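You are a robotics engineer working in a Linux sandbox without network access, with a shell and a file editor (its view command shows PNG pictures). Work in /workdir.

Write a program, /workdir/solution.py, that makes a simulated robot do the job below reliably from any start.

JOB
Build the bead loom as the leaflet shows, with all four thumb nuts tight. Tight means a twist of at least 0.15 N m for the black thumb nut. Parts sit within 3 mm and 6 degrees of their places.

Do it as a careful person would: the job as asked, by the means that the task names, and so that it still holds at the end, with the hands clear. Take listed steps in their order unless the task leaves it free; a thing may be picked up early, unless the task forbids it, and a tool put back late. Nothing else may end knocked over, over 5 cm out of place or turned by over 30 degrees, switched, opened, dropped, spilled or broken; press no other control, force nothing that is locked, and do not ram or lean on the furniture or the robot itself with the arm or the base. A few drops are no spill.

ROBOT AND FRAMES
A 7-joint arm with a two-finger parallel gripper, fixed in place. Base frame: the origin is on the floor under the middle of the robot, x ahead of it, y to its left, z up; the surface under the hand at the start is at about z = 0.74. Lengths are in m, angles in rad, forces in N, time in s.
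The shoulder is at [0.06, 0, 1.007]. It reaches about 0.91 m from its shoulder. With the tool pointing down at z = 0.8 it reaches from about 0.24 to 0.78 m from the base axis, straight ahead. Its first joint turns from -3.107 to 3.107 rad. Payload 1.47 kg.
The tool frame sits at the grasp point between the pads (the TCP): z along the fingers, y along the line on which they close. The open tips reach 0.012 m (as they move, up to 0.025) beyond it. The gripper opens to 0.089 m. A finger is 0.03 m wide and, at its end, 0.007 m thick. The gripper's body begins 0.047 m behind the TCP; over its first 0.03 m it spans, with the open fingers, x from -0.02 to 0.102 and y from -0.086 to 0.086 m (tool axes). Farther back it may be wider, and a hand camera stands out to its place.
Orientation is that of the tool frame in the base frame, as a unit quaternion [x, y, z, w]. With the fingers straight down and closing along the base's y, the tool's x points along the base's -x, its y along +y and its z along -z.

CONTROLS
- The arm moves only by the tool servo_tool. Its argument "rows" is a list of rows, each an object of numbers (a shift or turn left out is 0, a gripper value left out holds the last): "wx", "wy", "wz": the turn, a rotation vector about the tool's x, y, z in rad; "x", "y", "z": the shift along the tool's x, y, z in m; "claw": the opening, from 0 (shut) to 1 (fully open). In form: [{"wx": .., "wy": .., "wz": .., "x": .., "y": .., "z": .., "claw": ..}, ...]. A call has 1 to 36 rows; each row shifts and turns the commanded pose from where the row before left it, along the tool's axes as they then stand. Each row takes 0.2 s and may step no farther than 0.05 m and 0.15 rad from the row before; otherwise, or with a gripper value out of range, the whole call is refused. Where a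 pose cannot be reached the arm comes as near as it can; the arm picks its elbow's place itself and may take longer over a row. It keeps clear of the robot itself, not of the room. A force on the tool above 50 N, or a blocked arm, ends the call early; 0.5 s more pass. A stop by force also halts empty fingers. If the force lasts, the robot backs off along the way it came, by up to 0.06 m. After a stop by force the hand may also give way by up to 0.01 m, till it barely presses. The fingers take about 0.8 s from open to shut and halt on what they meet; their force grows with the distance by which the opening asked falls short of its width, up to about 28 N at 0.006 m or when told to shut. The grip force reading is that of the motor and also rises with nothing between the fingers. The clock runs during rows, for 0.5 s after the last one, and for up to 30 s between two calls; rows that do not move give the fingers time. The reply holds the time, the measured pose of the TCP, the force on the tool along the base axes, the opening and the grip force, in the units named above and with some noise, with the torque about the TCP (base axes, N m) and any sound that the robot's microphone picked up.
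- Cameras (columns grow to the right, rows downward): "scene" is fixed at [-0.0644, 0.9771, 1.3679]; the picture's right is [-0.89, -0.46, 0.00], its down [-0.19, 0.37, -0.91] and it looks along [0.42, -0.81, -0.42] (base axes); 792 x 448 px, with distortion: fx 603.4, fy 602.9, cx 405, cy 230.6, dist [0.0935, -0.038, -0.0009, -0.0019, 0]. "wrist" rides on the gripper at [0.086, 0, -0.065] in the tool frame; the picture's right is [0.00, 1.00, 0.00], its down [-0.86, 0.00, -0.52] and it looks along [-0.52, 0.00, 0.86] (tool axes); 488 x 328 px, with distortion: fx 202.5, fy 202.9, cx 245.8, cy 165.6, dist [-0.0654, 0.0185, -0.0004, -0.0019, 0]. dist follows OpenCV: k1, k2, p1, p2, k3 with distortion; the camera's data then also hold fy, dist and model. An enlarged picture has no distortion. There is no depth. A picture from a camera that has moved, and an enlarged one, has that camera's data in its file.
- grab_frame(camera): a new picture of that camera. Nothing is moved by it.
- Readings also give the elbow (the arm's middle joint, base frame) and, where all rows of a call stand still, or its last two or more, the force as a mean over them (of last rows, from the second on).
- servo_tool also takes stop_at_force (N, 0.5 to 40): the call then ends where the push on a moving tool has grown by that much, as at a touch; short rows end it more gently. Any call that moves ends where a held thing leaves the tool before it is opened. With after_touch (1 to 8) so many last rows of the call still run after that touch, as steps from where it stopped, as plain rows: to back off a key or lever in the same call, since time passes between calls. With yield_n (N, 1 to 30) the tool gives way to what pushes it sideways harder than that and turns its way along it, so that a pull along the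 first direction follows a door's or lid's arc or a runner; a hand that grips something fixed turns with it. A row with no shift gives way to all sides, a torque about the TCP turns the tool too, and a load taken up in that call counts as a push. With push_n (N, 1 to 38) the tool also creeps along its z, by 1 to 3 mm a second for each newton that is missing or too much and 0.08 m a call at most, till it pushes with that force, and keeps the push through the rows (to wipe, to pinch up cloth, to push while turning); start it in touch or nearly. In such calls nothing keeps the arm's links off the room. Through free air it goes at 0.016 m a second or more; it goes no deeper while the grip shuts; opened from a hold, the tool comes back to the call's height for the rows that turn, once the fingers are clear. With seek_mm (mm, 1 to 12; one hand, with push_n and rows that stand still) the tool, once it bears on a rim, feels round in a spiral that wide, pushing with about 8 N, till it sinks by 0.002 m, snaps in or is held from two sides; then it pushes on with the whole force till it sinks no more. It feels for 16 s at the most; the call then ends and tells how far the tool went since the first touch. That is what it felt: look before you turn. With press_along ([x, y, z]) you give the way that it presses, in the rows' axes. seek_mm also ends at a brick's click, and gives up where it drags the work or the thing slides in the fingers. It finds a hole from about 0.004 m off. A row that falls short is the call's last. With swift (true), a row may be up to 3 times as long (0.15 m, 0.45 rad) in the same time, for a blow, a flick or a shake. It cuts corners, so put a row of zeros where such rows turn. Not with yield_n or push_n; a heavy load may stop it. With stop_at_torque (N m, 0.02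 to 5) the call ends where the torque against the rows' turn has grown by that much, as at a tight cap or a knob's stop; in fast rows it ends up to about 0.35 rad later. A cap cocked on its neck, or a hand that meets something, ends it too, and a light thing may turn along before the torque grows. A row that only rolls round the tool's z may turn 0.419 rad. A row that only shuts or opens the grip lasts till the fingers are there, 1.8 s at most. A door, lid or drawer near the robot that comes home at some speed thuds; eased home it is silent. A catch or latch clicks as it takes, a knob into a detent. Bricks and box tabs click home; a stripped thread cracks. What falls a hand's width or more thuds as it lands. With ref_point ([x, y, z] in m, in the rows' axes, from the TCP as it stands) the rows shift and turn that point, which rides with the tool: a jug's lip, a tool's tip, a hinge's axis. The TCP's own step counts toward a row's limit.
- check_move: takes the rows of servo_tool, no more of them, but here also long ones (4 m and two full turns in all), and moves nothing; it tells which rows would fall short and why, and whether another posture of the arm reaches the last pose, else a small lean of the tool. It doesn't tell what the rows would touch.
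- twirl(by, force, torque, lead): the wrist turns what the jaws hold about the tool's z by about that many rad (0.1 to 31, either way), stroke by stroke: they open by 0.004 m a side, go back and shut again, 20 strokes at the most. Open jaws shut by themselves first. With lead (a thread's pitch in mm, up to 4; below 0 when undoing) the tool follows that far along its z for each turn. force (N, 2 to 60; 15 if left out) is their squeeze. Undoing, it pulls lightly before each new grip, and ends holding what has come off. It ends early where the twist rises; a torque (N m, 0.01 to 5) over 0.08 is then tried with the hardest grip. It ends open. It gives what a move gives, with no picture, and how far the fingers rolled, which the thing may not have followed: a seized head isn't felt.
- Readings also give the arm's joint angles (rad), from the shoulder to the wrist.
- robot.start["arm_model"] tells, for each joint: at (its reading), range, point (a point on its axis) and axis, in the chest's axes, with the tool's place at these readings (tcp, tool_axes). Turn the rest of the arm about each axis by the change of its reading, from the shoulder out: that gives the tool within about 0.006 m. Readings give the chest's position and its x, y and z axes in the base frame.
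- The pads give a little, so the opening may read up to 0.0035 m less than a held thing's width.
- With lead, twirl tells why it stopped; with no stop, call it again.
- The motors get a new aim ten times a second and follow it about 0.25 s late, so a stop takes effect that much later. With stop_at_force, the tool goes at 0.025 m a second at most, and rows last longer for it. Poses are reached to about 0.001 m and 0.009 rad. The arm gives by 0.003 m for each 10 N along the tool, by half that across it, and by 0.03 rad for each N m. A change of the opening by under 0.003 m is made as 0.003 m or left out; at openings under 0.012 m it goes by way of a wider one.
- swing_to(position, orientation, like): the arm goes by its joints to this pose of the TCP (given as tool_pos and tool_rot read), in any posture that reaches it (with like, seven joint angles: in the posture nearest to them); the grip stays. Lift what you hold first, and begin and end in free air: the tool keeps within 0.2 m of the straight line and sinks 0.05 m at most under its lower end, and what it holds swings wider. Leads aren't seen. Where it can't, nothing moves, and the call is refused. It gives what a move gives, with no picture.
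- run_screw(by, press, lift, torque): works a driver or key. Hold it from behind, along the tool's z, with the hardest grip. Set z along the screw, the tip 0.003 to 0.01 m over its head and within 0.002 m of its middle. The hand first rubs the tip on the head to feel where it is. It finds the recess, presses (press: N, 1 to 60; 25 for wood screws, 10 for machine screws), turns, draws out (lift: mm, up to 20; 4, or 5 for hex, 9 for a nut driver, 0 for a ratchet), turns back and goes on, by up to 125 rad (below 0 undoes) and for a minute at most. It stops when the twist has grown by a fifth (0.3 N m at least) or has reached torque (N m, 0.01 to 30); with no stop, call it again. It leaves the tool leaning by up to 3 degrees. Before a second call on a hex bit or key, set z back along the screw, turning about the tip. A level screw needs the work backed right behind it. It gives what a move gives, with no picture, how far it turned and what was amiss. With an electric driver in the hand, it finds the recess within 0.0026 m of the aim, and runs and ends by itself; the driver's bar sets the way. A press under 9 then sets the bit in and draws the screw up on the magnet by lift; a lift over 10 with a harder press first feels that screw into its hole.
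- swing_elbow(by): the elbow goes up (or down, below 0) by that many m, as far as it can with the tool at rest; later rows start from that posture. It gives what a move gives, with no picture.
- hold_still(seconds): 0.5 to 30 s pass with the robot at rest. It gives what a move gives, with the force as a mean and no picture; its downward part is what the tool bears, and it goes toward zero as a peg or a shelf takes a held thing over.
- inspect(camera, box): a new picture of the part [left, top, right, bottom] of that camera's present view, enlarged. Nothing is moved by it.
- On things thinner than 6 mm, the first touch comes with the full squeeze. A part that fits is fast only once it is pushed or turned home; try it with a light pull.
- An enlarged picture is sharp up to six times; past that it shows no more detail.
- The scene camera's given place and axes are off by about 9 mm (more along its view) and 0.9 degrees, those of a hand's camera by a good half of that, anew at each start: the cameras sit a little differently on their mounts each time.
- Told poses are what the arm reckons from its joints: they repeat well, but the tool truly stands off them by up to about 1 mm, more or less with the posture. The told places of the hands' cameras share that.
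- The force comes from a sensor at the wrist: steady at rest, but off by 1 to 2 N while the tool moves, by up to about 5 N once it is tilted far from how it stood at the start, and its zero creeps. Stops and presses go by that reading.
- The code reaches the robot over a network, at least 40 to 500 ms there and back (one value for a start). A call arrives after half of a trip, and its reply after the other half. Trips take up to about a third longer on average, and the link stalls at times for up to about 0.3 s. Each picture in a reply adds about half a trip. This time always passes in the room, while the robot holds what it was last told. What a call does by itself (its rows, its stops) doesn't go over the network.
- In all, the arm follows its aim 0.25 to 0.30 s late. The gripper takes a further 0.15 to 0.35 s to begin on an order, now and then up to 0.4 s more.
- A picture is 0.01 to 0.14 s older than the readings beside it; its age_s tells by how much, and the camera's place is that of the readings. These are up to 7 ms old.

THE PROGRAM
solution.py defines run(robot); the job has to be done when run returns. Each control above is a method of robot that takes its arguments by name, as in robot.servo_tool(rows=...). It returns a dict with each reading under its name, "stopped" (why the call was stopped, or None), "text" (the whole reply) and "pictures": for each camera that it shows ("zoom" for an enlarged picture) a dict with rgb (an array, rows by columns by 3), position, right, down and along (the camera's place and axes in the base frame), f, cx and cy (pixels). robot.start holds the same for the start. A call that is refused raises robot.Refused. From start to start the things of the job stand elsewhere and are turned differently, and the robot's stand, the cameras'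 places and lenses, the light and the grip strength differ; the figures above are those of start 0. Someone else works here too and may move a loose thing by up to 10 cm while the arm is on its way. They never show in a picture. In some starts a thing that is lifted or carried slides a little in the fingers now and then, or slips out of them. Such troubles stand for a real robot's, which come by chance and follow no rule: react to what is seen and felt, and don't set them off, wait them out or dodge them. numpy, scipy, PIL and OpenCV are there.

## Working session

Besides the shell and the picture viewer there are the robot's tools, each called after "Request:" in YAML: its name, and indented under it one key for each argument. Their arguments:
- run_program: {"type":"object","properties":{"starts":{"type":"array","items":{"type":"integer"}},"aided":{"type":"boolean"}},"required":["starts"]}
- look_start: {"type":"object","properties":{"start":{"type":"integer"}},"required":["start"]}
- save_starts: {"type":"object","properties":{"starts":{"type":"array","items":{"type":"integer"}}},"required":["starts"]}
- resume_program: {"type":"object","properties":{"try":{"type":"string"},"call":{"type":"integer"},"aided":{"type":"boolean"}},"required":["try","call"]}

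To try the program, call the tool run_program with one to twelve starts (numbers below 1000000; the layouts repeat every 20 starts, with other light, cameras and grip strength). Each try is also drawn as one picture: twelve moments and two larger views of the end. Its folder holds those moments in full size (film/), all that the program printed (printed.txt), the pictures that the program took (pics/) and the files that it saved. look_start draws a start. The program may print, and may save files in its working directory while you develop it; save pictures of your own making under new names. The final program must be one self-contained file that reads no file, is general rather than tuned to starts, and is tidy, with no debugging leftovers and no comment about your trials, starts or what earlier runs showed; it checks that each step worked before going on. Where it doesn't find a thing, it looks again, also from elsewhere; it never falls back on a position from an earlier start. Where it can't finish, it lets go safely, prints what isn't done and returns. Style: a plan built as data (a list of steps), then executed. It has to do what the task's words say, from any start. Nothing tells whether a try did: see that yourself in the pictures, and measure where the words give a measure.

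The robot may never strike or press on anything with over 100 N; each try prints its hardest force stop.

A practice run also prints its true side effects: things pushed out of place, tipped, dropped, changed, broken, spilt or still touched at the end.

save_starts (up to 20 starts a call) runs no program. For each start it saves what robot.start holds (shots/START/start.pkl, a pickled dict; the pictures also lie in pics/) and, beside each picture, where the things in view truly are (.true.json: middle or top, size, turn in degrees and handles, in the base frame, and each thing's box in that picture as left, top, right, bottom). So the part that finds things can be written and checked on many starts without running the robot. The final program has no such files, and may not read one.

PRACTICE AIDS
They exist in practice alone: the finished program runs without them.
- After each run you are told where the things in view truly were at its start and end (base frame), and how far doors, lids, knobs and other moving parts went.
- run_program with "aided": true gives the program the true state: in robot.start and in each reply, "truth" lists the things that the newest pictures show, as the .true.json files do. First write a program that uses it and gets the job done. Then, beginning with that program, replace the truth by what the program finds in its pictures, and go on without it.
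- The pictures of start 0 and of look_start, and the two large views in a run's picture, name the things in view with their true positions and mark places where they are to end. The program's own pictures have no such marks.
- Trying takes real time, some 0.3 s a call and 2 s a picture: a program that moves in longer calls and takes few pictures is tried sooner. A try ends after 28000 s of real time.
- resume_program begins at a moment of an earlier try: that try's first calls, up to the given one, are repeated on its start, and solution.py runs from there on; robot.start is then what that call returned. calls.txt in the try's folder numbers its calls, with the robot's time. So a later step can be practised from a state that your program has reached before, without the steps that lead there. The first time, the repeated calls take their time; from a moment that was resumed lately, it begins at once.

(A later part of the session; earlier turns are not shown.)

```bash
cd /workdir && cat src/d_plan.py
```

```text
# ---------------------------------------------------------------- choosing grips and viewpoints

CAMERA = np.array([0.086, 0, -0.065])
HEADROOM = 16 * MM
LEAST_GAP = 0.8 * MM
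TWIRL_STROKE = 2.7
TUGS = (0.02, 0.04, 0.06)
LEANS = [0 * Y, -0.25 * Y, -0.5 * Y, 0.3 * Y, 0.3 * X, -0.3 * X]
WRIST_LENGTH, WRIST_REACH = 0.247, 0.708


def clearance(hand, T, things, most=8 * MM):
    """The least distance from the hand at T to the things and to the table, up to most."""
    corners, back = apply(T, hand.corners), inv(T)
    gap = min(most, corners[:, 2].min() - TABLE)
    middles = apply(back, [thing.middle for thing in things])
    for thing, away in zip(things, hand.gap(middles)):
        if gap > 0 and away < thing.shape.radius + most:
            gap = min(gap, thing.shape.gap(apply(inv(thing.pose), corners)).min())
            gap = min(gap, hand.gap(apply(back @ thing.pose, thing.shape.skin)).min()) if gap > 0 else gap
    return gap


def safe_height(things):
    """A height that clears everything but the leaflet."""
    return max(thing.skin[:, 2].max() for thing in things if thing.kind is not LEAFLET) + HEADROOM


def lifted(T, points, height):
    """The tool's pose T, raised if need be until these points of its frame are at that height."""
    return shifted(T, max(0.0, height - apply(T, points)[:, 2].min()) * Z)


@dataclass(eq=False)
class Grip:
    """The tool's pose in a part's frame, the part's width there, and a cost that grows as the hold gets poorer."""
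    kind: Kind
    pose: np.ndarray
    width: float
    cost: float

    @property
    def skin(self):
        return apply(inv(self.pose), self.kind.shape.skin)


@cache
def grips(kind):
    found = []
    for (frame, width), tilt, aside, bite in itertools.product(kind.pinches, range(-180, 180, 10), (0, -10, 10), kind.bites):
        width, tip = width * MM, tip_reach(width * MM)
        G = frame @ pose(turn=np.radians(tilt) * Y) @ pose((aside * MM, 0, bite * MM - tip))
        skin = apply(inv(G), kind.shape.skin)
        touched = skin[(abs(skin[:, 1]) > width / 2 - 0.3 * MM) & (abs(skin[:, 0]) < 0.015) & (skin[:, 2] < tip)]
        if len(touched) > 1:
            depth, extent = tip - touched[:, 2].min(), norm(np.ptp(touched[:, ::2], axis=0))
            off_centre = abs(apply(inv(G), kind.shape.middle)[0] - touched[:, 0].mean())
            cost = 0.006 / (depth + MM) + 0.004 / (extent + MM) + 8 * width + 15 * off_centre + abs(aside) / 20
            found += [Grip(kind, G @ flat(0, 0, 0, flip), width, cost) for flip in (0, np.pi)]
    return [grip for grip in found if hand_shape(grip.width).gap(grip.skin).min() > -0.3 * MM]


@dataclass(eq=False)
class Stand:
    """One end of a move: the part's pose, the hand's opening round it, and the cost of being there."""
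    pose: np.ndarray
    opening: float
    cost: float


@dataclass(eq=False)
class Move:
    grip: Grip
    pick: Stand
    place: Stand

    @property
    def cost(self):
        return self.grip.cost + self.pick.cost + self.place.cost


@dataclass(eq=False)
class Tug:
    """Where the shut hand begins, how far it goes, and whether it bears on the part's top rather than its side."""
    start: np.ndarray
    shift: np.ndarray
    on_top: bool


def cheapest(moves):
    return min(filter(None, moves), key=lambda move: move.cost, default=None)


class Planner:
    """Finds grips and viewpoints that the arm can reach without touching anything."""

    def __init__(self, arm):
        self.arm = arm
        self.tugged = []

    def reachable(self, T, spare=6 * MM):
        return self.arm.posture(shifted(T, spare * unit((T[:3, 3] - self.arm.shoulder) * (1, 1, 0)))) is not None

    def strains(self, choices, poses, spare=0.0):
        """How awkward each grip (rows) is with the part at each pose (columns), with so much reach to spare."""
        tools = np.array(poses) @ np.array([grip.pose for grip in choices])[:, None]
        widths = np.array([[grip.width] for grip in choices])
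        up, along = tools[..., 2, :], tools[..., :3, 2]
        lean, roll = np.arccos(np.clip(-up[..., 2], -1, 1)), abs(self.arm.roll(tools))
        wrist = tools[..., :3, 3] - WRIST_LENGTH * along - self.arm.shoulder
        pitch = np.arctan2((along * unit(wrist * (1, 1, 0))).sum(-1), -up[..., 2])
        tips = up[..., 3] + tip_reach(widths) * up[..., 2] - 0.015 * abs(up[..., 0]) - (widths / 2 + 0.009) * abs(up[..., 1])
        body = up[..., 3] + (up[..., :3] @ Shape(blocks=PALM + CAMERA_HOUSING).corners.T).min(-1)
        floor = apply(poses[0], choices[0].kind.shape.skin)[:, 2].min()
        possible = ((lean < 1.45) & (roll < 2.95) & (pitch < 0.8) & (np.linalg.norm(wrist, axis=-1) < WRIST_REACH - spare)
                    & (tips > floor + MM) & (body > TABLE + 2 * MM))
        return np.where(possible, (lean / 0.4) ** 2 + lean + (roll / 2) ** 4 + roll / 20 + 4 * np.maximum(pitch, 0) ** 3, np.inf)

    def stand(self, grip, poses, strains, things, margins, bound):
        """The cheapest way to have the hand round a part at one of the poses, if there is one under the bound."""
        best = None
        for index in np.argsort(strains)[:8]:
            if strains[index] >= bound:
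                break
            tool, found = poses[index] @ grip.pose, None
            shut = clearance(hand_shape(grip.width), tool, things)
            for margin in margins if shut > LEAST_GAP else ():
                opening = grip.width + 2 * margin * MM
                gap = min(shut, clearance(hand_shape(opening), tool, things))
                cost = strains[index] + (margins[0] - margin) / 6 + (max(0.0, 6 * MM - gap) / (3.5 * MM)) ** 2
                if gap > LEAST_GAP and cost < (found.cost if found else bound):
                    found = Stand(poses[index], opening, cost)
                if gap > 6 * MM:
                    break
            bulk = np.vstack([hand_shape(grip.width).corners, grip.skin])
            if found and self.reachable(lifted(tool, bulk, safe_height(things)), 2 * MM) and self.reachable(tool):
                best, bound = found, found.cost
        return best

    def transfer(self, part, ends, things):
        """The cheapest move that takes the part to one of the ends, or None."""
        starts, ends = ([T @ turn for T in poses for turn in part.kind.turns] for poses in ([part.pose], ends))
        picks = self.strains(grips(part.kind), starts)
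        usable = np.flatnonzero(np.isfinite(picks).any(1))
        if not len(usable) or not ends:
            return None
        choices, picks = [grips(part.kind)[index] for index in usable], picks[usable]
        places, best = self.strains(choices, ends, spare=0.03), None
        least = np.array([grip.cost for grip in choices]) + picks.min(1) + places.min(1)
        for index in np.argsort(least)[:300]:
            grip, bound = choices[index], best.cost - 0.1 if best else 40.0
            if least[index] >= bound:
                break
            pick = self.stand(grip, starts, picks[index], things, (7, 4, 2.5), bound - grip.cost - places[index].min())
            place = pick and self.stand(grip, ends, places[index], things, (4, 2), bound - grip.cost - pick.cost)
            best = Move(grip, pick, place) if place else best
        return best

    def restage(self, part, rests, spots, things):
        """The cheapest move that sets the part down on a spot, in the first of these rests that can be reached."""
        for rest in rests:
            move = cheapest(self.transfer(part, part.kind.landings(rest, spot), things) for spot in spots)
            if move:
                return move
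        return None

    def clear_away(self, part, scene):
        """A move that takes the part off the bed, or None."""
        spots = [spot for spot in scene.free_spots(part) if spot[2] < scene.bed.pose[2, 3] + 2 * FELT]
        return self.restage(part, part.kind.steady_rests, spots[:3], scene.things(part))

    def detour(self, part, rests, spots, seat, things):
        """The move to one of these rests that makes the cheapest pair with a move on to the seat or a handier rest."""
        kind = part.kind
        for rest, spot in itertools.product(rests, spots):
            goals = [goal for goal in kind.steady_rests if goal < min(rest, kind.rest_of(part.pose))]
            totals = {}
            for T in kind.landings(rest, spot):
                staged, move = Thing(kind, T), self.transfer(part, [T], things)
                onward = move and (self.restage(staged, goals, [spot], things) or self.transfer(staged, [seat], things))
                if onward:
                    totals[move] = move.cost + onward.cost
            if totals:
                return min(totals, key=totals.get)
        return None

    def advance(self, part, seat, scene):
        """The next move on the part's way to the seat, or None, and whether it ends there.

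        Where no good grip serves both ends, the part is first stood on its foot, or else set down in another rest.
        """
        kind, things, rest = part.kind, scene.things(part), part.kind.rest_of(part.pose)
        handier = [number for number in kind.steady_rests if number < rest]
        direct = self.transfer(part, [seat], things)
        if direct and (direct.place.cost < 4 or 0 not in handier):
            return direct, True
        spots = scene.free_spots(part)[:3]
        upright = self.restage(part, [0] if 0 in handier else [], spots, things)
        if upright or direct:
            return upright or direct, not upright
        if not self.transfer(part, [part.pose], things):
            return None, False
        between = [number for number in handier if number > 0]
        others = [number for number in kind.steady_rests if number >= rest]
        return (self.detour(part, between, spots, seat, things) or self.restage(part, between, spots, things)
                or self.detour(part, others, spots, seat, things)), False

    def touches(self, part, way):
        """Places for the shut fingertips, behind the part and then on top of it, from which to move it this way."""
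        offsets = part.skin - part.middle
        line = offsets[abs(offsets @ np.cross(Z, way)) < 8 * MM]
        rear = line[line @ way < (line @ way).min() + 5 * MM]
        for height in (rear[:, 2].min() + 1.5 * MM, rear[:, 2].max() - 3.5 * MM):
            for back in (0.01, 0.014, 0.019):
                yield part.middle + ((rear @ way).min() - back) * way + height * Z, False
        for ahead in (0.0, 0.02, -0.02):
            under = offsets[np.linalg.norm((offsets - ahead * way)[:, :2], axis=1) < 5 * MM]
            if len(under):
                yield part.middle + ahead * way + under[:, 2].max() * Z, True

    def tug(self, part, scene):
        """A push or a drag, not tried before, that takes the part toward a place where it can be gripped, or None."""
        def sunk(points):
            return sum(np.mean(thing.shape.gap(apply(inv(thing.pose), points)) < -MM) for thing in things)

        def hindrance(shift):
            fallen = Thing(part.kind, pose(scene.on_floor(part.middle + shift)) @ part.kind.levelled(part.pose))
            moved = Thing(part.kind, shifted(part.pose, shift)) if sunk(fallen.skin) else fallen
            blocked = sum(sunk(part.skin + shift * share) for share in (0.25, 0.5, 0.75, 1.0))
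            tried = sum(norm(place - part.middle) < 6 * MM and way @ unit(shift) > 0.8 for place, way in self.tugged)
            move = blocked < 0.05 and not tried and self.transfer(moved, [moved.pose], things)
            distance = norm(moved.middle - self.arm.shoulder) + norm(shift)
            return 200 * blocked + 20 * tried + (move.cost if move else 30) + 100 * distance

        hand, things = hand_shape(0.0), scene.things(part)
        for shift in sorted(np.vstack([length * circle(1, 0.5) for length in TUGS]), key=hindrance)[:12]:
            way = unit(shift)
            turns = [flat(0, 0, 0, self.arm.bearing(part.middle)) @ pose(turn=lean) @ flat(0, 0, 0, roll)
                     @ pose(turn=CAMERA_OUTWARD) for lean in LEANS for roll in np.linspace(-2.6, 2.6, 14)]
            for tip, on_top in self.touches(part, way):
                for turn in sorted(turns, key=lambda T: 8 * T[2, 2] - abs(way @ T[:3, 1])):
                    start = pose(tip) @ turn @ pose(-tip_reach(0.0) * Z)
                    path = [shifted(start, shift * share) for share in (0, 1, 0.5)]
                    if (all(clearance(hand, T, things) > LEAST_GAP for T in path)
                            and (on_top or clearance(hand, start, [part]) > LEAST_GAP)
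                            and all(self.reachable(shifted(T, 0.07 * Z), 0) and self.reachable(T) for T in path[:2])):
                        self.tugged.append((part.middle, way))
                        return Tug(start, shift, on_top)
        return None

    def turning_pose(self, T, leaflet):
        """T, rolled so that the hand turns as little as may be and keeps off the leaflet while it works a nut."""
        def cost(tool):
            sweep = [tool @ flat(0, 0, 0, angle) for angle in np.linspace(0, TWIRL_STROKE, 10)]
            gap = min(clearance(hand_shape(0.036), swept, [leaflet], 0.015) for swept in sweep)
            return abs(self.arm.roll(tool) - self.arm.roll(self.arm.pose)) - 500 * gap

        return min((T @ flat(0, 0, 0, roll - self.arm.roll(T)) for roll in np.linspace(-2.6, 0.3, 30)), key=cost)

    def viewpoint(self, target, things, roll, slant, distance=0.29, load=()):
        """A tool pose from which the camera sees the target, as near as may be to this roll and slant."""
        hand, bearing = hand_shape(FULL_OPENING), self.arm.bearing(target)
        changes = itertools.product((1, 0.7, 0.4, 0), np.arange(-2, 4) * 0.15, np.arange(7) * 0.15)
        for turn, less, nearer in sorted(changes, key=lambda change: 1.5 * abs(change[1] - 0.02) + change[2] - change[0]):
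            side = flat(*target, bearing) @ pose(turn=-nearer * Y) @ flat(0, 0, 0, -roll * turn) @ pose(turn=(slant - less) * Y)
            T = side @ pose(distance * Z, -0.33 * Y) @ pose(turn=CAMERA_OUTWARD) @ pose(-CAMERA)
            T = lifted(T, np.vstack([hand.corners, *load]), safe_height(things))
            if self.reachable(T) and clearance(hand, T, things, 0.03) > 0.015:
                return T
        return None

    def route(self, end, hand, points, things):
        """Poses up to end that keep the points of the tool's frame above the things and the hand off the leaflet."""
        start, height = self.arm.polar(self.arm.aim, self.arm.joints[6]), safe_height(things)
        leaflet = [thing for thing in things if thing.kind is LEAFLET]
        enough = min(clearance(hand, T, leaflet, 0.025) for T in (self.arm.aim, end)) - 3 * MM
        best = -np.inf, None
        for inward, lean in itertools.product((0, 0.04, 0.08, 0.14), (1, 0)):
            between = (start + self.arm.polar(end)) / 2 * (1, 1, 1, lean, lean, 1) + (0, -inward, inward / 2, 0, 0, 0)
            stops = [start, *[between] * (inward > 0 or not lean), self.arm.polar(end)]
            path = [lifted(T, points, height - 2 * MM) for a, b in zip(stops, stops[1:]) for T in self.arm.arc(a, b)]
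            gap = min(clearance(hand, T, leaflet, 0.025) for T in path)
            if gap > enough and all(self.reachable(T, 0) for T in path[2:-1:2]):
                return path
            best = max(best, (gap, path), key=lambda entry: entry[0])
        return best[1]
```

```bash
cd /workdir && cat src/a_geometry.py src/b_shapes.py src/b_things.py
```

```text
"""Builds the bead loom: posts, rollers, thumb nuts, combs, pins and reels, as the leaflet orders them."""
import contextlib
import itertools
from dataclasses import dataclass, field
from functools import cache, cached_property

import cv2
import numpy as np
from scipy.spatial.transform import Rotation

MM = 1e-3
X, Y, Z = np.eye(3)


# ---------------------------------------------------------------- poses (4 x 4 matrices)

def pose(at=(0, 0, 0), turn=(0, 0, 0)):
    """A pose from a position and a rotation vector or matrix."""
    T = np.eye(4)
    T[:3, :3] = turn if np.ndim(turn) == 2 else cv2.Rodrigues(np.asarray(turn, float))[0]
    T[:3, 3] = at
    return T


def flat(x, y, z, yaw=0.0):
    return pose((x, y, z), (0, 0, yaw))


def inv(T):
    return pose(-T[:3, :3].T @ T[:3, 3], T[:3, :3].T)


def apply(T, points):
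    return np.asarray(points) @ T[:3, :3].T + T[:3, 3]


def shifted(T, by):
    return pose(T[:3, 3] + by, T[:3, :3])


def rotvec(T):
    return Rotation.from_matrix(T[:3, :3]).as_rotvec()


def wrap(angle):
    return (angle + np.pi) % (2 * np.pi) - np.pi


def unit(v):
    return v / (np.linalg.norm(v, axis=-1, keepdims=True) + 1e-12)


def norm(v):
    return float(np.linalg.norm(v))


def turn_between(a, b):
    """The shortest rotation vector that takes direction a to direction b."""
    axis = np.cross(a, b)
    return unit(axis) * np.arctan2(norm(axis), np.dot(a, b))


def grid(radius, step):
    """Level offsets on a square grid, the nearest first."""
    steps = np.arange(-round(radius / step), round(radius / step) + 1) * step
    return np.array(sorted(((x, y, 0) for x in steps for y in steps), key=lambda offset: np.hypot(*offset[:2])))


# ---------------------------------------------------------------- shapes

def spaced(low, high, spacing):
    count = max(2, round((high - low) / spacing))
    return low + (np.arange(count) + 0.5) * (high - low) / count


def circle(radius, spacing):
    """Evenly spread directions round the z axis."""
    angles = spaced(0, 2 * np.pi, min(spacing / radius, 0.5))
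    return np.c_[np.cos(angles), np.sin(angles), 0 * angles]


class Shape:
    """A union of solids in a thing's own frame, with its edges and skin. Given in mm, kept in m.

    blocks: (x0, x1, y0, y1, z0, z1); rods: (x, y, z0, z1, radius);
    coils: blocks that are wire wound round y and have no clear edges; holes: (x, y, z, radius) and
    slots: (x0, x1, y0, y1, z), which are mouths in level faces.
    """

    def __init__(self, blocks=(), rods=(), coils=(), holes=(), slots=(), spacing=2.5):
        self.blocks = np.reshape([*blocks, *coils], (-1, 3, 2)) * MM
        self.sharp, self.coils = np.split(self.blocks, [len(blocks)])
        self.rods = np.reshape(rods, (-1, 5)) * MM
        self.holes = np.reshape(holes, (-1, 4)) * MM
        self.slots = np.reshape(slots, (-1, 5)) * MM
        self.spacing = spacing * MM

    def gap(self, points):
        """The signed distance of each point from the shape."""
        columns = np.ascontiguousarray(points.T)[:, None]
        low, high = self.blocks.T[..., None]
        x, y, z0, z1, radius = self.rods.T[..., None]
        beyond = np.maximum(low - columns, columns - high)
        past = np.array([np.hypot(columns[0] - x, columns[1] - y) - radius, np.maximum(z0 - columns[2], columns[2] - z1)])
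        gaps = [np.sqrt((np.maximum(d, 0) ** 2).sum(0)) + np.minimum(d.max(0), 0) for d in (beyond, past)]
        return np.vstack(gaps).min(0)

    def hides(self, points, eye, margin=-0.15 * MM):
        """Which points have this shape, grown by margin, between them and the eye."""
        rays = eye - points
        rays[abs(rays) < 1e-9] = 1e-9
        hidden = np.zeros(len(points), bool)
        for low, high in self.blocks.transpose(0, 2, 1):
            a, b = (low - margin - points) / rays, (high + margin - points) / rays
            hidden |= np.minimum(np.maximum(a, b).min(1), 1) > np.maximum(np.minimum(a, b).max(1), 0)
        for x, y, z0, z1, radius in self.rods:
            offsets = points[:, :2] - (x, y)
            square, along = (rays[:, :2] ** 2).sum(1), (offsets * rays[:, :2]).sum(1)
            chord = np.sqrt(np.maximum(along ** 2 - square * ((offsets ** 2).sum(1) - (radius + margin) ** 2), 0))
            a, b = (z0 - margin - points[:, 2]) / rays[:, 2], (z1 + margin - points[:, 2]) / rays[:, 2]
            enter = np.maximum((-along - chord) / square, np.minimum(a, b))
            leave = np.minimum((-along + chord) / square, np.maximum(a, b))
            hidden |= np.minimum(leave, 1) > np.maximum(enter, 0)
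        return hidden

    def box_edges(self, box, axes):
        for axis in axes:
            others = [i for i in range(3) if i != axis]
            for corner in set(itertools.product(*box[others])):
                steps = spaced(*box[axis], self.spacing)
                points = np.zeros((len(steps), 3))
                points[:, axis], points[:, others] = steps, corner
                yield points, *(np.tile(np.eye(3)[i], (len(steps), 1)) for i in (axis, *others))

    def ring_edge(self, x, y, z, radius):
        out = circle(radius, self.spacing)
        return (x, y, z) + radius * out, np.cross(Z, out), out, np.tile(Z, (len(out), 1))

    @cached_property
    def edges(self):
        """Points on the outer creases and on the mouths, with their tangents."""
        creases = [edge for box in self.sharp for edge in self.box_edges(box, range(3))]
        creases += [self.ring_edge(x, y, z, radius) for x, y, *ends, radius in self.rods for z in ends]
        points, tangents, a, b = map(np.vstack, zip(*creases))
        filled = sum(self.gap(points + 0.1 * MM * (i * a + j * b)) < 0 for i in (-1, 1) for j in (-1, 1))
        mouths = [self.ring_edge(*hole) for hole in self.holes]
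        for *outline, z in self.slots:
            mouths += self.box_edges(np.reshape([*outline, z, z], (3, 2)), range(2))
        return (np.vstack([points[filled == 1], *(mouth[0] for mouth in mouths)]),
                np.vstack([tangents[filled == 1], *(mouth[1] for mouth in mouths)]))

    def outline(self, eye):
        """The edges and the rods' flanks that are seen from the eye."""
        points, tangents = [self.edges[0]], [self.edges[1]]
        for x, y, z0, z1, radius in self.rods:
            bearing = np.arctan2(eye[1] - y, eye[0] - x)
            half = np.arccos(min(1, radius / np.hypot(eye[0] - x, eye[1] - y)))
            heights = spaced(z0, z1, min(self.spacing, 2.5 * MM))[:, None]
            for angle in (bearing - half, bearing + half):
                points.append((x + radius * np.cos(angle), y + radius * np.sin(angle), 0) + heights * Z)
                tangents.append(np.tile(Z, (len(heights), 1)))
        points, tangents = np.vstack(points), np.vstack(tangents)
        seen = ~self.hides(points, eye)
        return points[seen], tangents[seen]

    @cached_property
    def skin(self):
        """Points spread over the surface."""
        faces = []
        for box in self.blocks:
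            steps = [np.linspace(*ends, len(spaced(*ends, 1.5 * self.spacing)) + 1) for ends in box]
            faces.append(np.stack(np.meshgrid(*steps), -1).reshape(-1, 3))
        for x, y, z0, z1, radius in self.rods:
            for r in np.arange(radius, 0, -1.5 * self.spacing):
                for z in np.linspace(z0, z1, len(spaced(z0, z1, 1.5 * self.spacing)) + 1):
                    faces.append((x, y, z) + r * circle(r, 1.5 * self.spacing))
        points = np.vstack(faces)
        return points[self.gap(points) > -1e-6]

    @cached_property
    def corners(self):
        return np.array([corner for box in self.blocks for corner in itertools.product(*box)])

    @cached_property
    def middle(self):
        return (self.skin.min(0) + self.skin.max(0)) / 2

    @cached_property
    def radius(self):
        return np.linalg.norm(self.skin - self.middle, axis=1).max()

    @cached_property
    def core(self):
        """A few points inside the first solid."""
        x, y, z0, z1, radius = self.rods[0] if len(self.rods) else np.zeros(5)
        box = self.blocks[0] if len(self.blocks) else [(x - radius, x + radius), (y - radius, y + radius), (z0, z1)]
        return np.array(list(itertools.product(*(np.linspace(*ends, 5)[1:-1] for ends in box))))


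def tip_reach(opening):
    """How far the fingertips stand beyond the TCP."""
    return np.sqrt(0.055 ** 2 - (opening / 2 - 0.009) ** 2) - 0.030


PALM = [(-45, 45, -60, 60, -300, -77), (-72, -45, -20, 20, -130, -85)]
CAMERA_HOUSING = [(45, 106, -18, 18, -120, -45)]


@cache
def hand_shape(opening, whole=True):
    """The fingers and their links in the tool's frame; if whole, with the palm and the camera's housing."""
    y, tip = opening / 2 / MM, tip_reach(opening) / MM
    finger = [(15, y, y + 7, tip - 42, tip), (9, y + 7, y + 14, tip - 42, tip - 9),
              (16, y, y + 26, tip - 50, tip - 33), (20, 0 if whole else y, y + 42, -80, tip - 48)]
    return Shape(blocks=[(-x, x, *sorted((side * y0, side * y1)), z0, z1)
                         for x, y0, y1, z0, z1 in finger for side in (-1, 1)] + (PALM + CAMERA_HOUSING) * whole)


# ---------------------------------------------------------------- the things and the plan

TABLE = 0.74
FELT = 5 * MM
BED_TOP = 18 * MM
QUARTER = np.pi / 2
ENDS = (-1, 1)
CORNERS = [(end, side) for end in ENDS for side in ENDS]
SPINS = [flat(0, 0, 0, angle) for angle in np.arange(24) * np.pi / 12]


@dataclass(eq=False)
class Kind:
    """A sort of thing.

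    hues: see View.hue. rests: how it can rest, from the handiest way to the worst, each as a turn and the yaw after
    which it looks the same. turns: the poses in which it is the same thing. pinches: frames (y along the jaws'
    travel) with the width there, in mm. bites: how far the fingertips may go past such a frame, in mm.
    berth: its place in a tray, if it has one. twins: the poses in which it is easily mistaken for itself.
    rights: the angles from which it falls back onto its foot when it is let go.
    """
    name: str
    shape: Shape
    hues: list = ()
    rests: list = field(default_factory=lambda: [(0 * X, np.pi)])
    turns: list = field(default_factory=lambda: [np.eye(4)])
    pinches: list = ()
    bites: tuple = ()
    berth: np.ndarray = None
    twins: list = ()
    rights: tuple = (0.0,)
    hue_spread: float = 0.13

    @property
    def steady_rests(self):
        """The numbers of the rests in which it may be set down."""
        return range(self.berth is not None, len(self.rests) - len(self.shape.coils))

    def resting(self, turn):
        """Its pose when it rests on the origin, turned like this."""
        T = pose(turn=turn) @ pose(-self.shape.middle)
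        return shifted(T, -apply(T, self.shape.skin)[:, 2].min() * Z)

    def rest_of(self, T):
        """The number of the rest that is nearest to this pose."""
        return int(np.argmax([max((T @ turn)[2, :3] @ pose(turn=rest)[2, :3] for turn in self.turns)
                              for rest, _ in self.rests]))

    def levelled(self, T):
        """The pose, resting on the origin, into which it would settle from T on a flat floor."""
        up = pose(turn=self.rests[self.rest_of(T)][0])[2, :3]
        turn = max(((T @ turn)[:3, :3] for turn in self.turns), key=lambda turn: turn[2] @ up)
        return self.resting(pose(turn=turn_between(turn @ up, Z))[:3, :3] @ turn)

    def landings(self, rest, spot):
        """The poses in which it may be let go on the spot so that it comes to this rest."""
        tilts = self.rights if rest == 0 else (0.0,)
        return [pose(spot) @ spin @ self.resting(self.rests[rest][0] + tilt * X) for tilt in tilts for spin in SPINS[::2]]

    def stances(self, step, rest=0):
        """Its poses in one rest on the origin, turned in steps that move its ends by about one and a half steps."""
        turn, period = self.rests[rest]
        return [flat(0, 0, 0, yaw) @ self.resting(turn)
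                for yaw in np.linspace(0, period, int(period * self.shape.radius / (1.7 * step)) + 1, endpoint=False)]


def at_mm(x, y, z, yaw=0.0):
    return flat(x * MM, y * MM, z * MM, yaw)


def from_above(height, yaw=0.0, y=0):
    return at_mm(0, y, height, yaw) @ pose(turn=np.pi * X)


def end_to_end(length):
    """A pinch on both ends of a thing's z axis."""
    return pose(length / 2 * MM * Z, QUARTER * X), length


def with_flip(turns, height):
    return turns + [from_above(height) @ T for T in turns]


BED = Kind("bed", Shape(
    blocks=[(-170, 170, -70, 70, 0, 18)], rods=[(148 * end, 40 * side, 10, 66.5, 3) for end, side in CORNERS],
    holes=[(35 * end, 50, 18, 4.1) for end in ENDS],
    slots=[(95 * end - 4.25, 95 * end + 4.25, -45.25, 45.25, 18) for end in ENDS]
    + [(141 * end - 17.4, 141 * end + 17.4, 40 * side - 9.4, 40 * side + 9.4, 18) for end, side in CORNERS],
    spacing=4), [(0.38, -0.38)], hue_spread=0.2)
TRAY = Shape(blocks=[(-132.5, 132.5, -97.5, 97.5, 0, 5), (75, 105, -85, 85, 0, 17),
                     (6.5, 10.5, 20, 60, 0, 9), (29.5, 33.5, 20, 60, 0, 9)]
             + [(135 * end - 2.5, 135 * end + 2.5, -102.5, 102.5, 0, 16) for end in ENDS]
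             + [(-137.5, 137.5, 100 * side - 2.5, 100 * side + 2.5, 0, 16) for side in ENDS],
             holes=[(90, -60, 17, 4.3)], slots=[(-132.4, 132.4, -97.4, 97.4, 5), (85.7, 94.3, -20.3, 70.3, 17)],
             spacing=5)
TRAYS = [Kind("green tray", TRAY, [(-0.45, -0.45)], hue_spread=0.22), Kind("blue tray", TRAY, [(-0.15, 0.32)], hue_spread=0.22)]
LEAFLET = Kind("leaflet", Shape(blocks=[(0, 1, -210, 210, 0, 297)], spacing=10), [(0.08, -0.1)], hue_spread=0.18)

POST = Kind("post", Shape(blocks=[(-2.4, 17, -9, 9, 0, 45), (-17, -11.6, -9, 9, 0, 45), (-17, 17, -9, 9, 0, 28.6)],
                          holes=[(7, 0, z, 3.75) for z in (0, 45)], spacing=2), [(0.3, -0.26)],
            rests=[(QUARTER * turn, 2 * np.pi) for turn in (0 * X, Y, -Y, X, -X, 2 * X)],
            pinches=[(from_above(z, yaw), width) for z in (33, 12) for yaw, width in ((0, 18), (QUARTER, 34))]
            + [end_to_end(45)],
            bites=(12, 6, 0, -5), twins=with_flip(SPINS[::12], 45)[1:])
ROLLER = Kind("roller", Shape(rods=[(0, 0, -29.4, 29.4, 10.45), (0, 0, -51.5, 51.5, 3.95)], spacing=2), [(0.24, -0.38)],
              rests=[(QUARTER * Y, np.pi)], turns=with_flip(SPINS[:1], 0),
              pinches=[(pose(turn=QUARTER * Y), 20.9)], bites=(5, 2, 0))
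NUT = Kind("thumb nut", Shape(rods=[(0, 0, 0, 15, 12), (0, 0, 0, 3, 16), (0, 0, 0, 16, 11)],
                              holes=[(0, 0, z, 3.7) for z in (0, 16)], spacing=2), [(0.05, -0.06)],
           rests=[(0 * X, 0), (1.89 * Y, 2 * np.pi), (np.pi * X, 0)], turns=SPINS,
           pinches=[(from_above(10), 24), (from_above(2), 32), end_to_end(16)], bites=(5, 2, -1, -2, -2.7),
           twins=[from_above(16)], rights=(0.0, 0.3, 0.6))
COMB = Kind("comb", Shape(blocks=[(-3.9, 3.9, -44.9, 44.9, 0, 52.3)], coils=[(-2.5, 2.5, -43, 43, 52, 58)]),
            [(0.8, -0.17), (0.6, -0.12), (0.42, -0.08)], turns=SPINS[::12],
            rests=[(0 * X, np.pi), (QUARTER * X, 2 * np.pi), (QUARTER * Y, 2 * np.pi), (np.pi * X, np.pi)],
            pinches=[(from_above(46, QUARTER, y), 7.8) for y in (0, -20, 20, -35, 35)]
            + [(at_mm(0, y, 29) @ pose(turn=QUARTER * X), 58) for y in (0, -30, 30)],
            bites=(12, 8, 5, 2), berth=at_mm(90, 25, 7), twins=[from_above(52.3)])
PIN = Kind("pin", Shape(rods=[(0, 0, 1, 54, 4), (0, 0, 0, 55, 3)], spacing=2), [(0.26, -0.74)],
           rests=[(0 * X, 0), (QUARTER * Y, np.pi)], turns=with_flip(SPINS, 55),
           pinches=[(from_above(44), 8), end_to_end(55)], bites=(14, 8, 2.5, 0, -3), berth=at_mm(90, -60, 6.8))
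REEL = Kind("reel", Shape(rods=[(0, 0, 0, 30, 13), (0, 0, 0, 3, 15), (0, 0, 27, 30, 15)],
                          holes=[(0, 0, z, 4.65) for z in (0, 30)], spacing=2), [(0.22, -0.36), (0.09, -0.11), (1.05, -0.03), (0.8, -0.1)],
            rests=[(0 * X, 0), (QUARTER * Y, np.pi)], turns=with_flip(SPINS, 30),
            pinches=[(from_above(15), 30), (from_above(26), 30), end_to_end(30)], bites=(10, 5, 0), rights=(0.0, 0.3))


@dataclass(eq=False)
class Step:
    """One part to fit.

    seat: its pose on the bed. rims: the heights above the seat at which it meets a guide, and thread: the height
    from which it is screwed down, in mm. push: in N. red: a reel's colour. way_in: poses relative to the seat by
    which it enters, if it doesn't go straight down.
    """
    name: str
    kind: Kind
    seat: np.ndarray
    rims: tuple
    push: float = 8.0
    thread: float = 0.0
    red: bool = False
    way_in: list = ()


@dataclass(eq=False)
class Thing:
    """Something in the room; a part that has been fitted knows its step."""
    kind: Kind
    pose: np.ndarray
    step: Step = None
    redness: float = 0.0

    @property
    def shape(self):
        return self.kind.shape

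    @property
    def middle(self):
        return apply(self.pose, self.shape.middle)

    @property
    def skin(self):
        return apply(self.pose, self.shape.skin)


def corner_first(aside, short, height, tilt=0.075):
    """A comb's pose over its slot, with its low corner so far aside, short of the slot's end and above its floor."""
    return at_mm(aside, 45 - short, height) @ pose(turn=-tilt * X) @ at_mm(0, -45, 0)


INTO_SLOT = [corner_first(0, 4, 16), *(corner_first(1.1 * np.sin(1.5 * i), 4, 12 - 0.45 * i) for i in range(14)),
             *(corner_first(0, short, 6) for short in (4, 2.5, 1, -0.5, -2, -3.5, -3.5)),
             *(corner_first(0, -3.5, 6 - 0.4 * i, 0.075 - 0.015 * i) for i in range(1, 6))]
KINDS = [POST, ROLLER, NUT, COMB, PIN, REEL]
NUT_WIDTH, NUT_TORQUE = 24 * MM, 0.25
PLAN = [
    *(Step(f"post {i}", POST, at_mm(141 * end, 40 * side, 12, np.pi * (end < 0)), (55, 6))
      for i, (end, side) in enumerate(CORNERS, 1)),
    *(Step(f"roller {i}", ROLLER, at_mm(134 * end, 0, 44.6, QUARTER) @ pose(turn=QUARTER * Y), (23, 16), push=5)
      for i, end in enumerate(ENDS, 1)),
    *(Step(f"thumb nut {i}", NUT, at_mm(148 * end, 40 * side, 57), (10,), push=6, thread=5.5)
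      for i, (end, side) in enumerate(CORNERS, 1)),
    *(Step(f"comb {i}", COMB, at_mm(95 * end, 0, 8), (10, 6), push=10, way_in=INTO_SLOT) for i, end in enumerate(ENDS, 1)),
    *(Step(f"pin {i}", PIN, at_mm(35 * end, 50, 6), (12,), push=10) for i, end in enumerate(ENDS, 1)),
    Step("red reel", REEL, at_mm(-35, 50, 18), (45,), push=5, red=True),
    Step("white reel", REEL, at_mm(35, 50, 18), (45,), push=5),
]
```

```bash
cd /workdir && cat src/g_job.py
```

```text
# ---------------------------------------------------------------- the job

TRIES = 14
SLACK = 2.5
RED = 0.4
HELD = (2 * MM, 1.5 * MM, 0.5 * MM, 0.006, 0.02, 0.006)
SLID = (4 * MM, 1.5 * MM, 4 * MM, 0.02, 0.2, 0.02)
SLIDES = [pose((x * MM, 0, z * MM), swing * Y) for x in (0, -4, 4) for z in (0, 5, 10) for swing in (0, -0.15, 0.15, -0.35, 0.35)]
SEATED = (0.8 * MM, 0.8 * MM, 0.6 * MM, 0.01, 0.01, 0.02)
ASKEW = (3 * MM, 3 * MM, 3 * MM, 0.05, 0.05, 0.05)


class Job(Worker):
    """Carries out the steps of the plan."""

    def __init__(self, robot):
        super().__init__(robot)
        self.tight = set()

    # ------------------------------------------------------------ choosing

    def candidates(self, step):
        """The loose parts that suit the step, those on the bed and near its seat first."""
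        scene, seat = self.scene, self.scene.seat(step)[:3, 3]
        parts = sorted(scene.loose(step.kind), key=lambda part: (part not in scene.strays(), norm(part.middle - seat)))
        if step.kind is REEL and len(parts) > 1:
            return [max(parts, key=lambda part: part.redness if step.red else -part.redness)]
        if step.kind is REEL and REEL in scene.lacking():
            return [part for part in parts if (part.redness > RED) == step.red]
        return parts

    def claim(self, step):
        """Counts a loose part as fitted if it sits on the step's seat; tells whether one does."""
        for part in self.candidates(step):
            aside, above, angle = misfit(part, self.scene.seat(step))
            if max(aside, abs(above)) < SLACK * MM and angle < 0.085 and (step in self.tight or not step.thread):
                note("  claim", np.array([aside / MM, above / MM, np.degrees(angle)]))  #dev
                part.step = step
                return True
        return False

    def choose(self, step):
        """The part to take next, its move or None, and whether that move ends on the step's seat."""
        scene, parts = self.scene, self.candidates(step)
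        if not parts:
            raise Unfinished(f"the {step.kind.name} cannot be found")
        for stray in scene.strays():
            move = stray.kind is not step.kind and self.planner.clear_away(stray, scene)
            if move:
                return stray, move, False
        for part in parts:
            move, final = self.planner.advance(part, scene.seat(step), scene)
            if move:
                return part, move, final
        return parts[0], None, False

    # ------------------------------------------------------------ taking and letting go

    def take(self, part, move):
        """Looks at the part once more and grips it."""
        arm, scene, grip = self.arm, self.scene, move.grip
        turn, planned = inv(part.pose) @ move.pick.pose, Thing(part.kind, part.pose)
        self.travel(move.pick.pose @ grip.pose, move.pick.opening)
        view = self.snap(part.skin, 2.6)
        score = scene.follow_part(part, [view]) if nearest_views([view], part.middle, 1) else 1.0
        note("  seen %.2f" % score, (part.middle - planned.middle) / MM, "polar", arm.polar(arm.pose)[3:], "joints", arm.joints)  #dev
        show("pick", [view], [part], scene.things())  #dev
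        if score < LIKELY / 2:
            scene.parts.remove(part)
            raise Mishap(f"the {part.kind.name} is not where it was", part.middle)
        tool = part.pose @ turn @ grip.pose
        moved = norm(part.middle - planned.middle) > 4 * MM or norm(rotvec(inv(planned.pose) @ part.pose)) > 0.45
        if moved or clearance(hand_shape(move.pick.opening), tool, scene.things(part)) < 0:
            raise Mishap(f"the {part.kind.name} has moved")
        self.go([shifted(tool, (arm.aim[2, 3] - tool[2, 3] - 4 * MM) * Z)], trust=1.0)
        if self.lower(tool) and arm.pose[2, 3] > tool[2, 3] + 2 * MM:
            raise Mishap(f"the hand met something on its way to the {part.kind.name}", part.middle)
        arm.grip(0)
        error = inv(tool) @ arm.pose
        note("  grip", arm.opening / MM, "error", error[:3, 3] / MM, arm.reply["contact_force"])  #dev
        self.load, self.width = part, grip.width
        self.hold = inv(grip.pose @ pose(error[:3, 3] * (1, 0, 1), rotvec(error) * Y))
        self.check_load()

    def release(self, opening):
        self.load = None
        self.arm.grip(opening)
        self.arm.aim = self.arm.pose
        self.rise()

    def set_down(self, move):
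        """Brings the held part to a free place and lets it go where it touches."""
        part, place = self.load, move.place.pose
        self.travel(place @ inv(self.hold))
        self.sight_load(self.snap(part.skin, 2.3))
        self.go([shifted(place @ inv(self.hold), 0.012 * Z)], step=0.005, stop_at_force=8)
        self.lower(shifted(place @ inv(self.hold), -6 * MM * Z), [6 * MM], force=3.0)
        note("  set down", (part.pose - place)[:3, 3] / MM)  #dev
        self.release(move.place.opening)
        self.find_anew(part)

    def dislodge(self, part):
        """Pushes or draws a part that cannot be gripped a little way into the open."""
        tug = self.planner.tug(part, self.scene)
        note("  tug", tug and tug.shift, tug and tug.on_top, tug and self.arm.polar(tug.start))  #dev
        if tug:
            self.travel(tug.start, 0.0)
            self.go([shifted(tug.start, 0.02 * Z)], step=0.005, trust=1.0, stop_at_force=4)
            if self.lower(shifted(tug.start, -2 * MM * Z * tug.on_top), [2 * MM], force=3.0):
                self.arm.drag(tug.shift)
            else:
                self.arm.follow([shifted(tug.start, tug.shift)], step=0.003, stop_at_force=8)
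                self.arm.follow([shifted(self.arm.aim, -3 * MM * unit(tug.shift))])
            note("  tugged", (self.arm.pose - tug.start)[:3, 3] / MM)  #dev
            self.rise()
        self.find_anew(part)

    # ------------------------------------------------------------ fitting

    def sight_load(self, view):
        """Measures how the part sits in the fingers: about as it was taken, or else slid and swung."""
        part, tool = self.load, self.arm.pose
        pads = tool @ pose((tip_reach(self.width) - 6 * MM) * Z)
        T, share = fit(part.shape, part.pose, [view], HELD, pivot=pads)
        found = [(share, T)]
        for slide in SLIDES if share < 0.85 else ():
            T, share = fit(part.shape, pads @ slide @ inv(pads) @ part.pose, [view], SLID, pivot=pads)
            found.append((share - 0.05 - 15 * norm(apply(T, part.shape.middle) - part.middle), T))
        share, T = best_of(found)
        note("  held %.2f best %.2f" % (found[0][0], share), apply(inv(tool) @ T - self.hold, part.shape.middle) / MM, np.degrees(rotvec(inv(tool) @ T @ inv(self.hold))))  #dev
        if share > 0.35:
            part.pose, self.hold = T, inv(tool) @ T

    def sight(self, step):
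        """Measures the held part and the bed under it in one picture; tells whether the bed was made out."""
        scene, part = self.scene, self.load
        seat = scene.seat(step)[:3, 3]
        view = self.snap(np.vstack([part.skin, seat + grid(0.02, 0.02)]), 2.3)
        self.sight_load(view)
        tracked = scene.track_bed([view], seat)
        show("sight", [view], [part, scene.bed], scene.parts)  #dev
        return tracked

    def height(self, step, part=None):
        """How far the part, by default the held one, is above its seat, in mm."""
        return misfit(part or self.load, self.scene.seat(step))[1] / MM

    def bear_down(self, step, force):
        """Lowers the held part straight toward its seat until that takes this force."""
        below = 4 + force
        marks = (*step.rims, step.thread, self.height(step))
        self.lower(shifted(self.arm.aim, -(self.height(step) + below) * MM * Z), [(mark + below) * MM for mark in marks], force)
        note("  bear", force, "%.1f" % self.height(step), self.arm.reply["contact_force"], self.arm.reply["stopped"] is not None)  #dev

    def push_home(self, step):
        """Pushes the held part down, feeling round for its guide where it is stuck; tells whether it got in."""
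        entered = (step.rims[-1] + step.thread) / 2
        self.bear_down(step, 4.0)
        for _ in range(3):
            if self.height(step) > step.thread + 1.2:
                self.bear_down(step, step.push)
            stuck = self.height(step)
            if stuck < entered:
                break
            self.check_load(self.arm.seek())
            note("  seek %.1f" % self.height(step), self.arm.reply["stopped"], self.arm.reply["time_s"])  #dev
            self.bear_down(step, 3.0)
            if self.height(step) > stuck - 1.5:
                break
        return -6 < self.height(step) < entered

    def insert(self, step, turn):
        """Brings the held part over its seat and down into it."""
        def goal(T):
            return self.scene.seat(step) @ T @ turn @ inv(self.hold)

        def above(height):
            return shifted(goal(np.eye(4)), height * MM * Z)

        for _ in range(3):
            self.travel(above(0))
            if not self.sight(step):
                self.find_bed()
                self.travel(above(0))
            self.go([above((self.arm.aim - above(2))[2, 3] / MM), above(step.rims[0] + 10)], step=0.005, stop_at_force=8)
            self.sight(step)
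            first, *rest = [goal(T) for T in step.way_in] or [above(step.rims[0] + 6), above(step.rims[0] + 5)]
            self.go([first], trust=1.0)
            note("  above", self.arm.pose[:3, :3].T @ (self.arm.pose - first)[:3, 3] / MM)  #dev
            self.check_load(self.arm.follow(rest, stop_at_force=15))
            note("  way in %.1f" % self.height(step), self.arm.reply["stopped"], self.arm.reply["contact_force"])  #dev
            if self.push_home(step):
                return
        raise Mishap(f"the {step.kind.name} does not go into its place")

    def tighten(self, step):
        """Runs the nut down; tells whether the twist asked for was reached."""
        part, arm = self.load, self.arm
        on_stud = pose(np.r_[part.middle[:2], part.middle[2] - part.shape.middle[2]])
        tool = self.planner.turning_pose(on_stud @ from_above(5.5) @ pose(-tip_reach(NUT_WIDTH) * Z), self.scene.leaflet)
        if norm((tool - arm.pose)[:3, 3]) > 4 * MM or norm(rotvec(inv(tool) @ arm.pose) * (1, 1, 0.1)) > 0.04:
            self.release(max(self.width, NUT_WIDTH) + 0.012)
            self.travel(tool)
            self.lower(tool)
            note("  regrip", (arm.pose - tool)[:3, 3] / MM)  #dev
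            if arm.pose[2, 3] > tool[2, 3] + 3 * MM:
                return False
        self.load = None
        note("  twirl from", arm.joints)  #dev
        for _ in range(6):
            stopped = arm.screw(NUT_TORQUE) or ""
            note("  twirl %.1f" % ((arm.pose - tool)[2, 3] / MM), stopped, self.arm.reply["time_s"], self.arm.reply["text"][-330:].replace("\n", " | "))  #dev
            if "torque" in stopped:
                self.tight.add(step)
            if "torque" in stopped or "nothing" in stopped:
                break
        return step in self.tight

    def seated(self, part, views):
        """Whether the views show the part on its seat."""
        others, seat = self.scene.around(part.middle, part), self.scene.seat(part.step)
        T, share = fit(part.shape, part.pose, views, SEATED, others, (5, 3, 2))
        raised = [shifted(part.pose, height * MM * Z) for height in (0, 4, 8)]
        free, free_share = best_fit(part.shape, raised, views, ASKEW, others, enough=1.0)
        aside, above, angle = misfit(Thing(part.kind, free), seat)
        note("  seated %.2f free %.2f" % (share, free_share), np.array([aside / MM, above / MM, np.degrees(angle)]))  #dev
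        show("seated", views, [Thing(part.kind, T)], others)  #dev
        return share > 0.45 and (free_share < share + 0.1 or (np.hypot(aside, above) < 3 * MM and angle < 0.1))

    def fit_part(self, step, part, move):
        """Takes the part, fits it, and checks by feel and by sight that it is home."""
        scene = self.scene
        turn = inv(scene.seat(step)) @ move.place.pose
        aside, above, angle = misfit(part, scene.seat(step))
        engaged = aside < 2 * MM and above < (step.rims[-1] - 1) * MM and angle < 0.08
        self.tight.discard(step)
        self.take(part, move)
        if not (engaged and self.push_home(step) and self.height(step) < step.thread + SLACK):
            self.insert(step, turn)
        home = self.tighten(step) if step.thread else self.height(step) < SLACK
        part.pose, part.step = scene.seat(step) @ turn, step
        self.release(max(move.place.opening, self.arm.opening))
        roll = self.arm.roll(self.arm.pose)
        views = [self.snap(np.vstack([part.skin, scene.seat(step)[:3, 3] + grid(0.02, 0.02)]), 2.3),
                 *self.look_at(part.middle, roll - np.copysign(1.4, roll), 0.6, part.shape.radius + 0.02)]
        scene.track_bed(views, scene.seat(step)[:3, 3])
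        if not (home and self.seated(part, views)):
            scene.parts.remove(part)
            raise Mishap(f"the {part.kind.name} may not be seated", part.middle)

    # ------------------------------------------------------------ the plan

    def free_hand(self):
        """Sets down what the hand holds, as gently as it can, opens it and lifts it clear."""
        part = self.load
        with contextlib.suppress(Mishap):
            if part:
                self.rise()
                for spot in self.scene.free_spots(part)[:1]:
                    self.travel(shifted(self.arm.aim, (spot - part.middle) * (1, 1, 0)))
        with contextlib.suppress(Mishap):
            if self.load:
                self.lower(shifted(self.arm.aim, (TABLE - 5 * MM - part.skin[:, 2].min()) * Z))
                self.scene.parts.remove(part)
        with contextlib.suppress(Mishap):
            self.release(self.arm.opening + 8 * MM)

    def recover(self, mishap):
        """Frees the hand after a mishap; returns the place that needs a look, if any."""
        part = self.load
        self.free_hand()
        if self.arm.tangled():
            note("  tangled", self.arm.joints)  #dev
            self.go_home()
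        return part.middle if part else mishap.near

    def carry_out(self, step):
        note("==", step.name, self.arm.reply["time_s"])  #dev
        trouble = None
        for _ in range(TRIES):
            try:
                self.search(step.kind, self.recover(trouble) if trouble else None)
                trouble = None
                if self.claim(step):
                    return
                part, move, final = self.choose(step)
                if move: note("  move", final, "rest", part.kind.rest_of(part.pose), part.kind.rest_of(move.place.pose), "cost %.1f %.1f %.1f" % (move.grip.cost, move.pick.cost, move.place.cost), "width", move.grip.width, move.pick.opening, move.place.opening)  #dev
                if final:
                    return self.fit_part(step, part, move)
                if move:
                    self.take(part, move)
                    self.set_down(move)
                else:
                    self.dislodge(part)
            except Mishap as mishap:
                note("  MISHAP", mishap, mishap.near, self.arm.reply["time_s"])  #dev
                trouble = mishap
        raise Unfinished(f"{step.name}: {trouble or 'too many tries'}")

    def review(self):
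        """Looks the loom over, and reopens the steps whose parts are not on their seats."""
        scene = self.scene
        views = [view for stop in self.bed_stops() for view in self.look_at(*stop)]
        scene.relocate_bed(views)
        uppermost = [part for part in scene.fitted() if part.kind not in (POST, PIN)]
        for part in [part for part in uppermost if not self.seated(part, nearest_views(views, part.middle, 3))]:
            note("review doubts", part.step.name)  #dev
            self.find_anew(part)
            self.claim(part.step)

    def build(self):
        self.survey()
        for _ in range(3):
            for step in self.scene.open_steps():
                self.carry_out(step)
            note("== review", self.arm.reply["time_s"])  #dev
            with contextlib.suppress(Mishap):
                self.review()
            if not self.scene.open_steps():
                return


def run(robot):
    job = Job(robot)
    try:
        job.build()
    except (Mishap, Unfinished, robot.Refused) as reason:
        print("Stopped:", reason)
        with contextlib.suppress(Mishap, robot.Refused):
            job.free_hand()
    left = [step.name for step in job.scene.open_steps()]
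    print("Not done: " + ", ".join(left) if left else "The loom is built.")
    note("END", job.arm.reply["time_s"], left)  #dev
```

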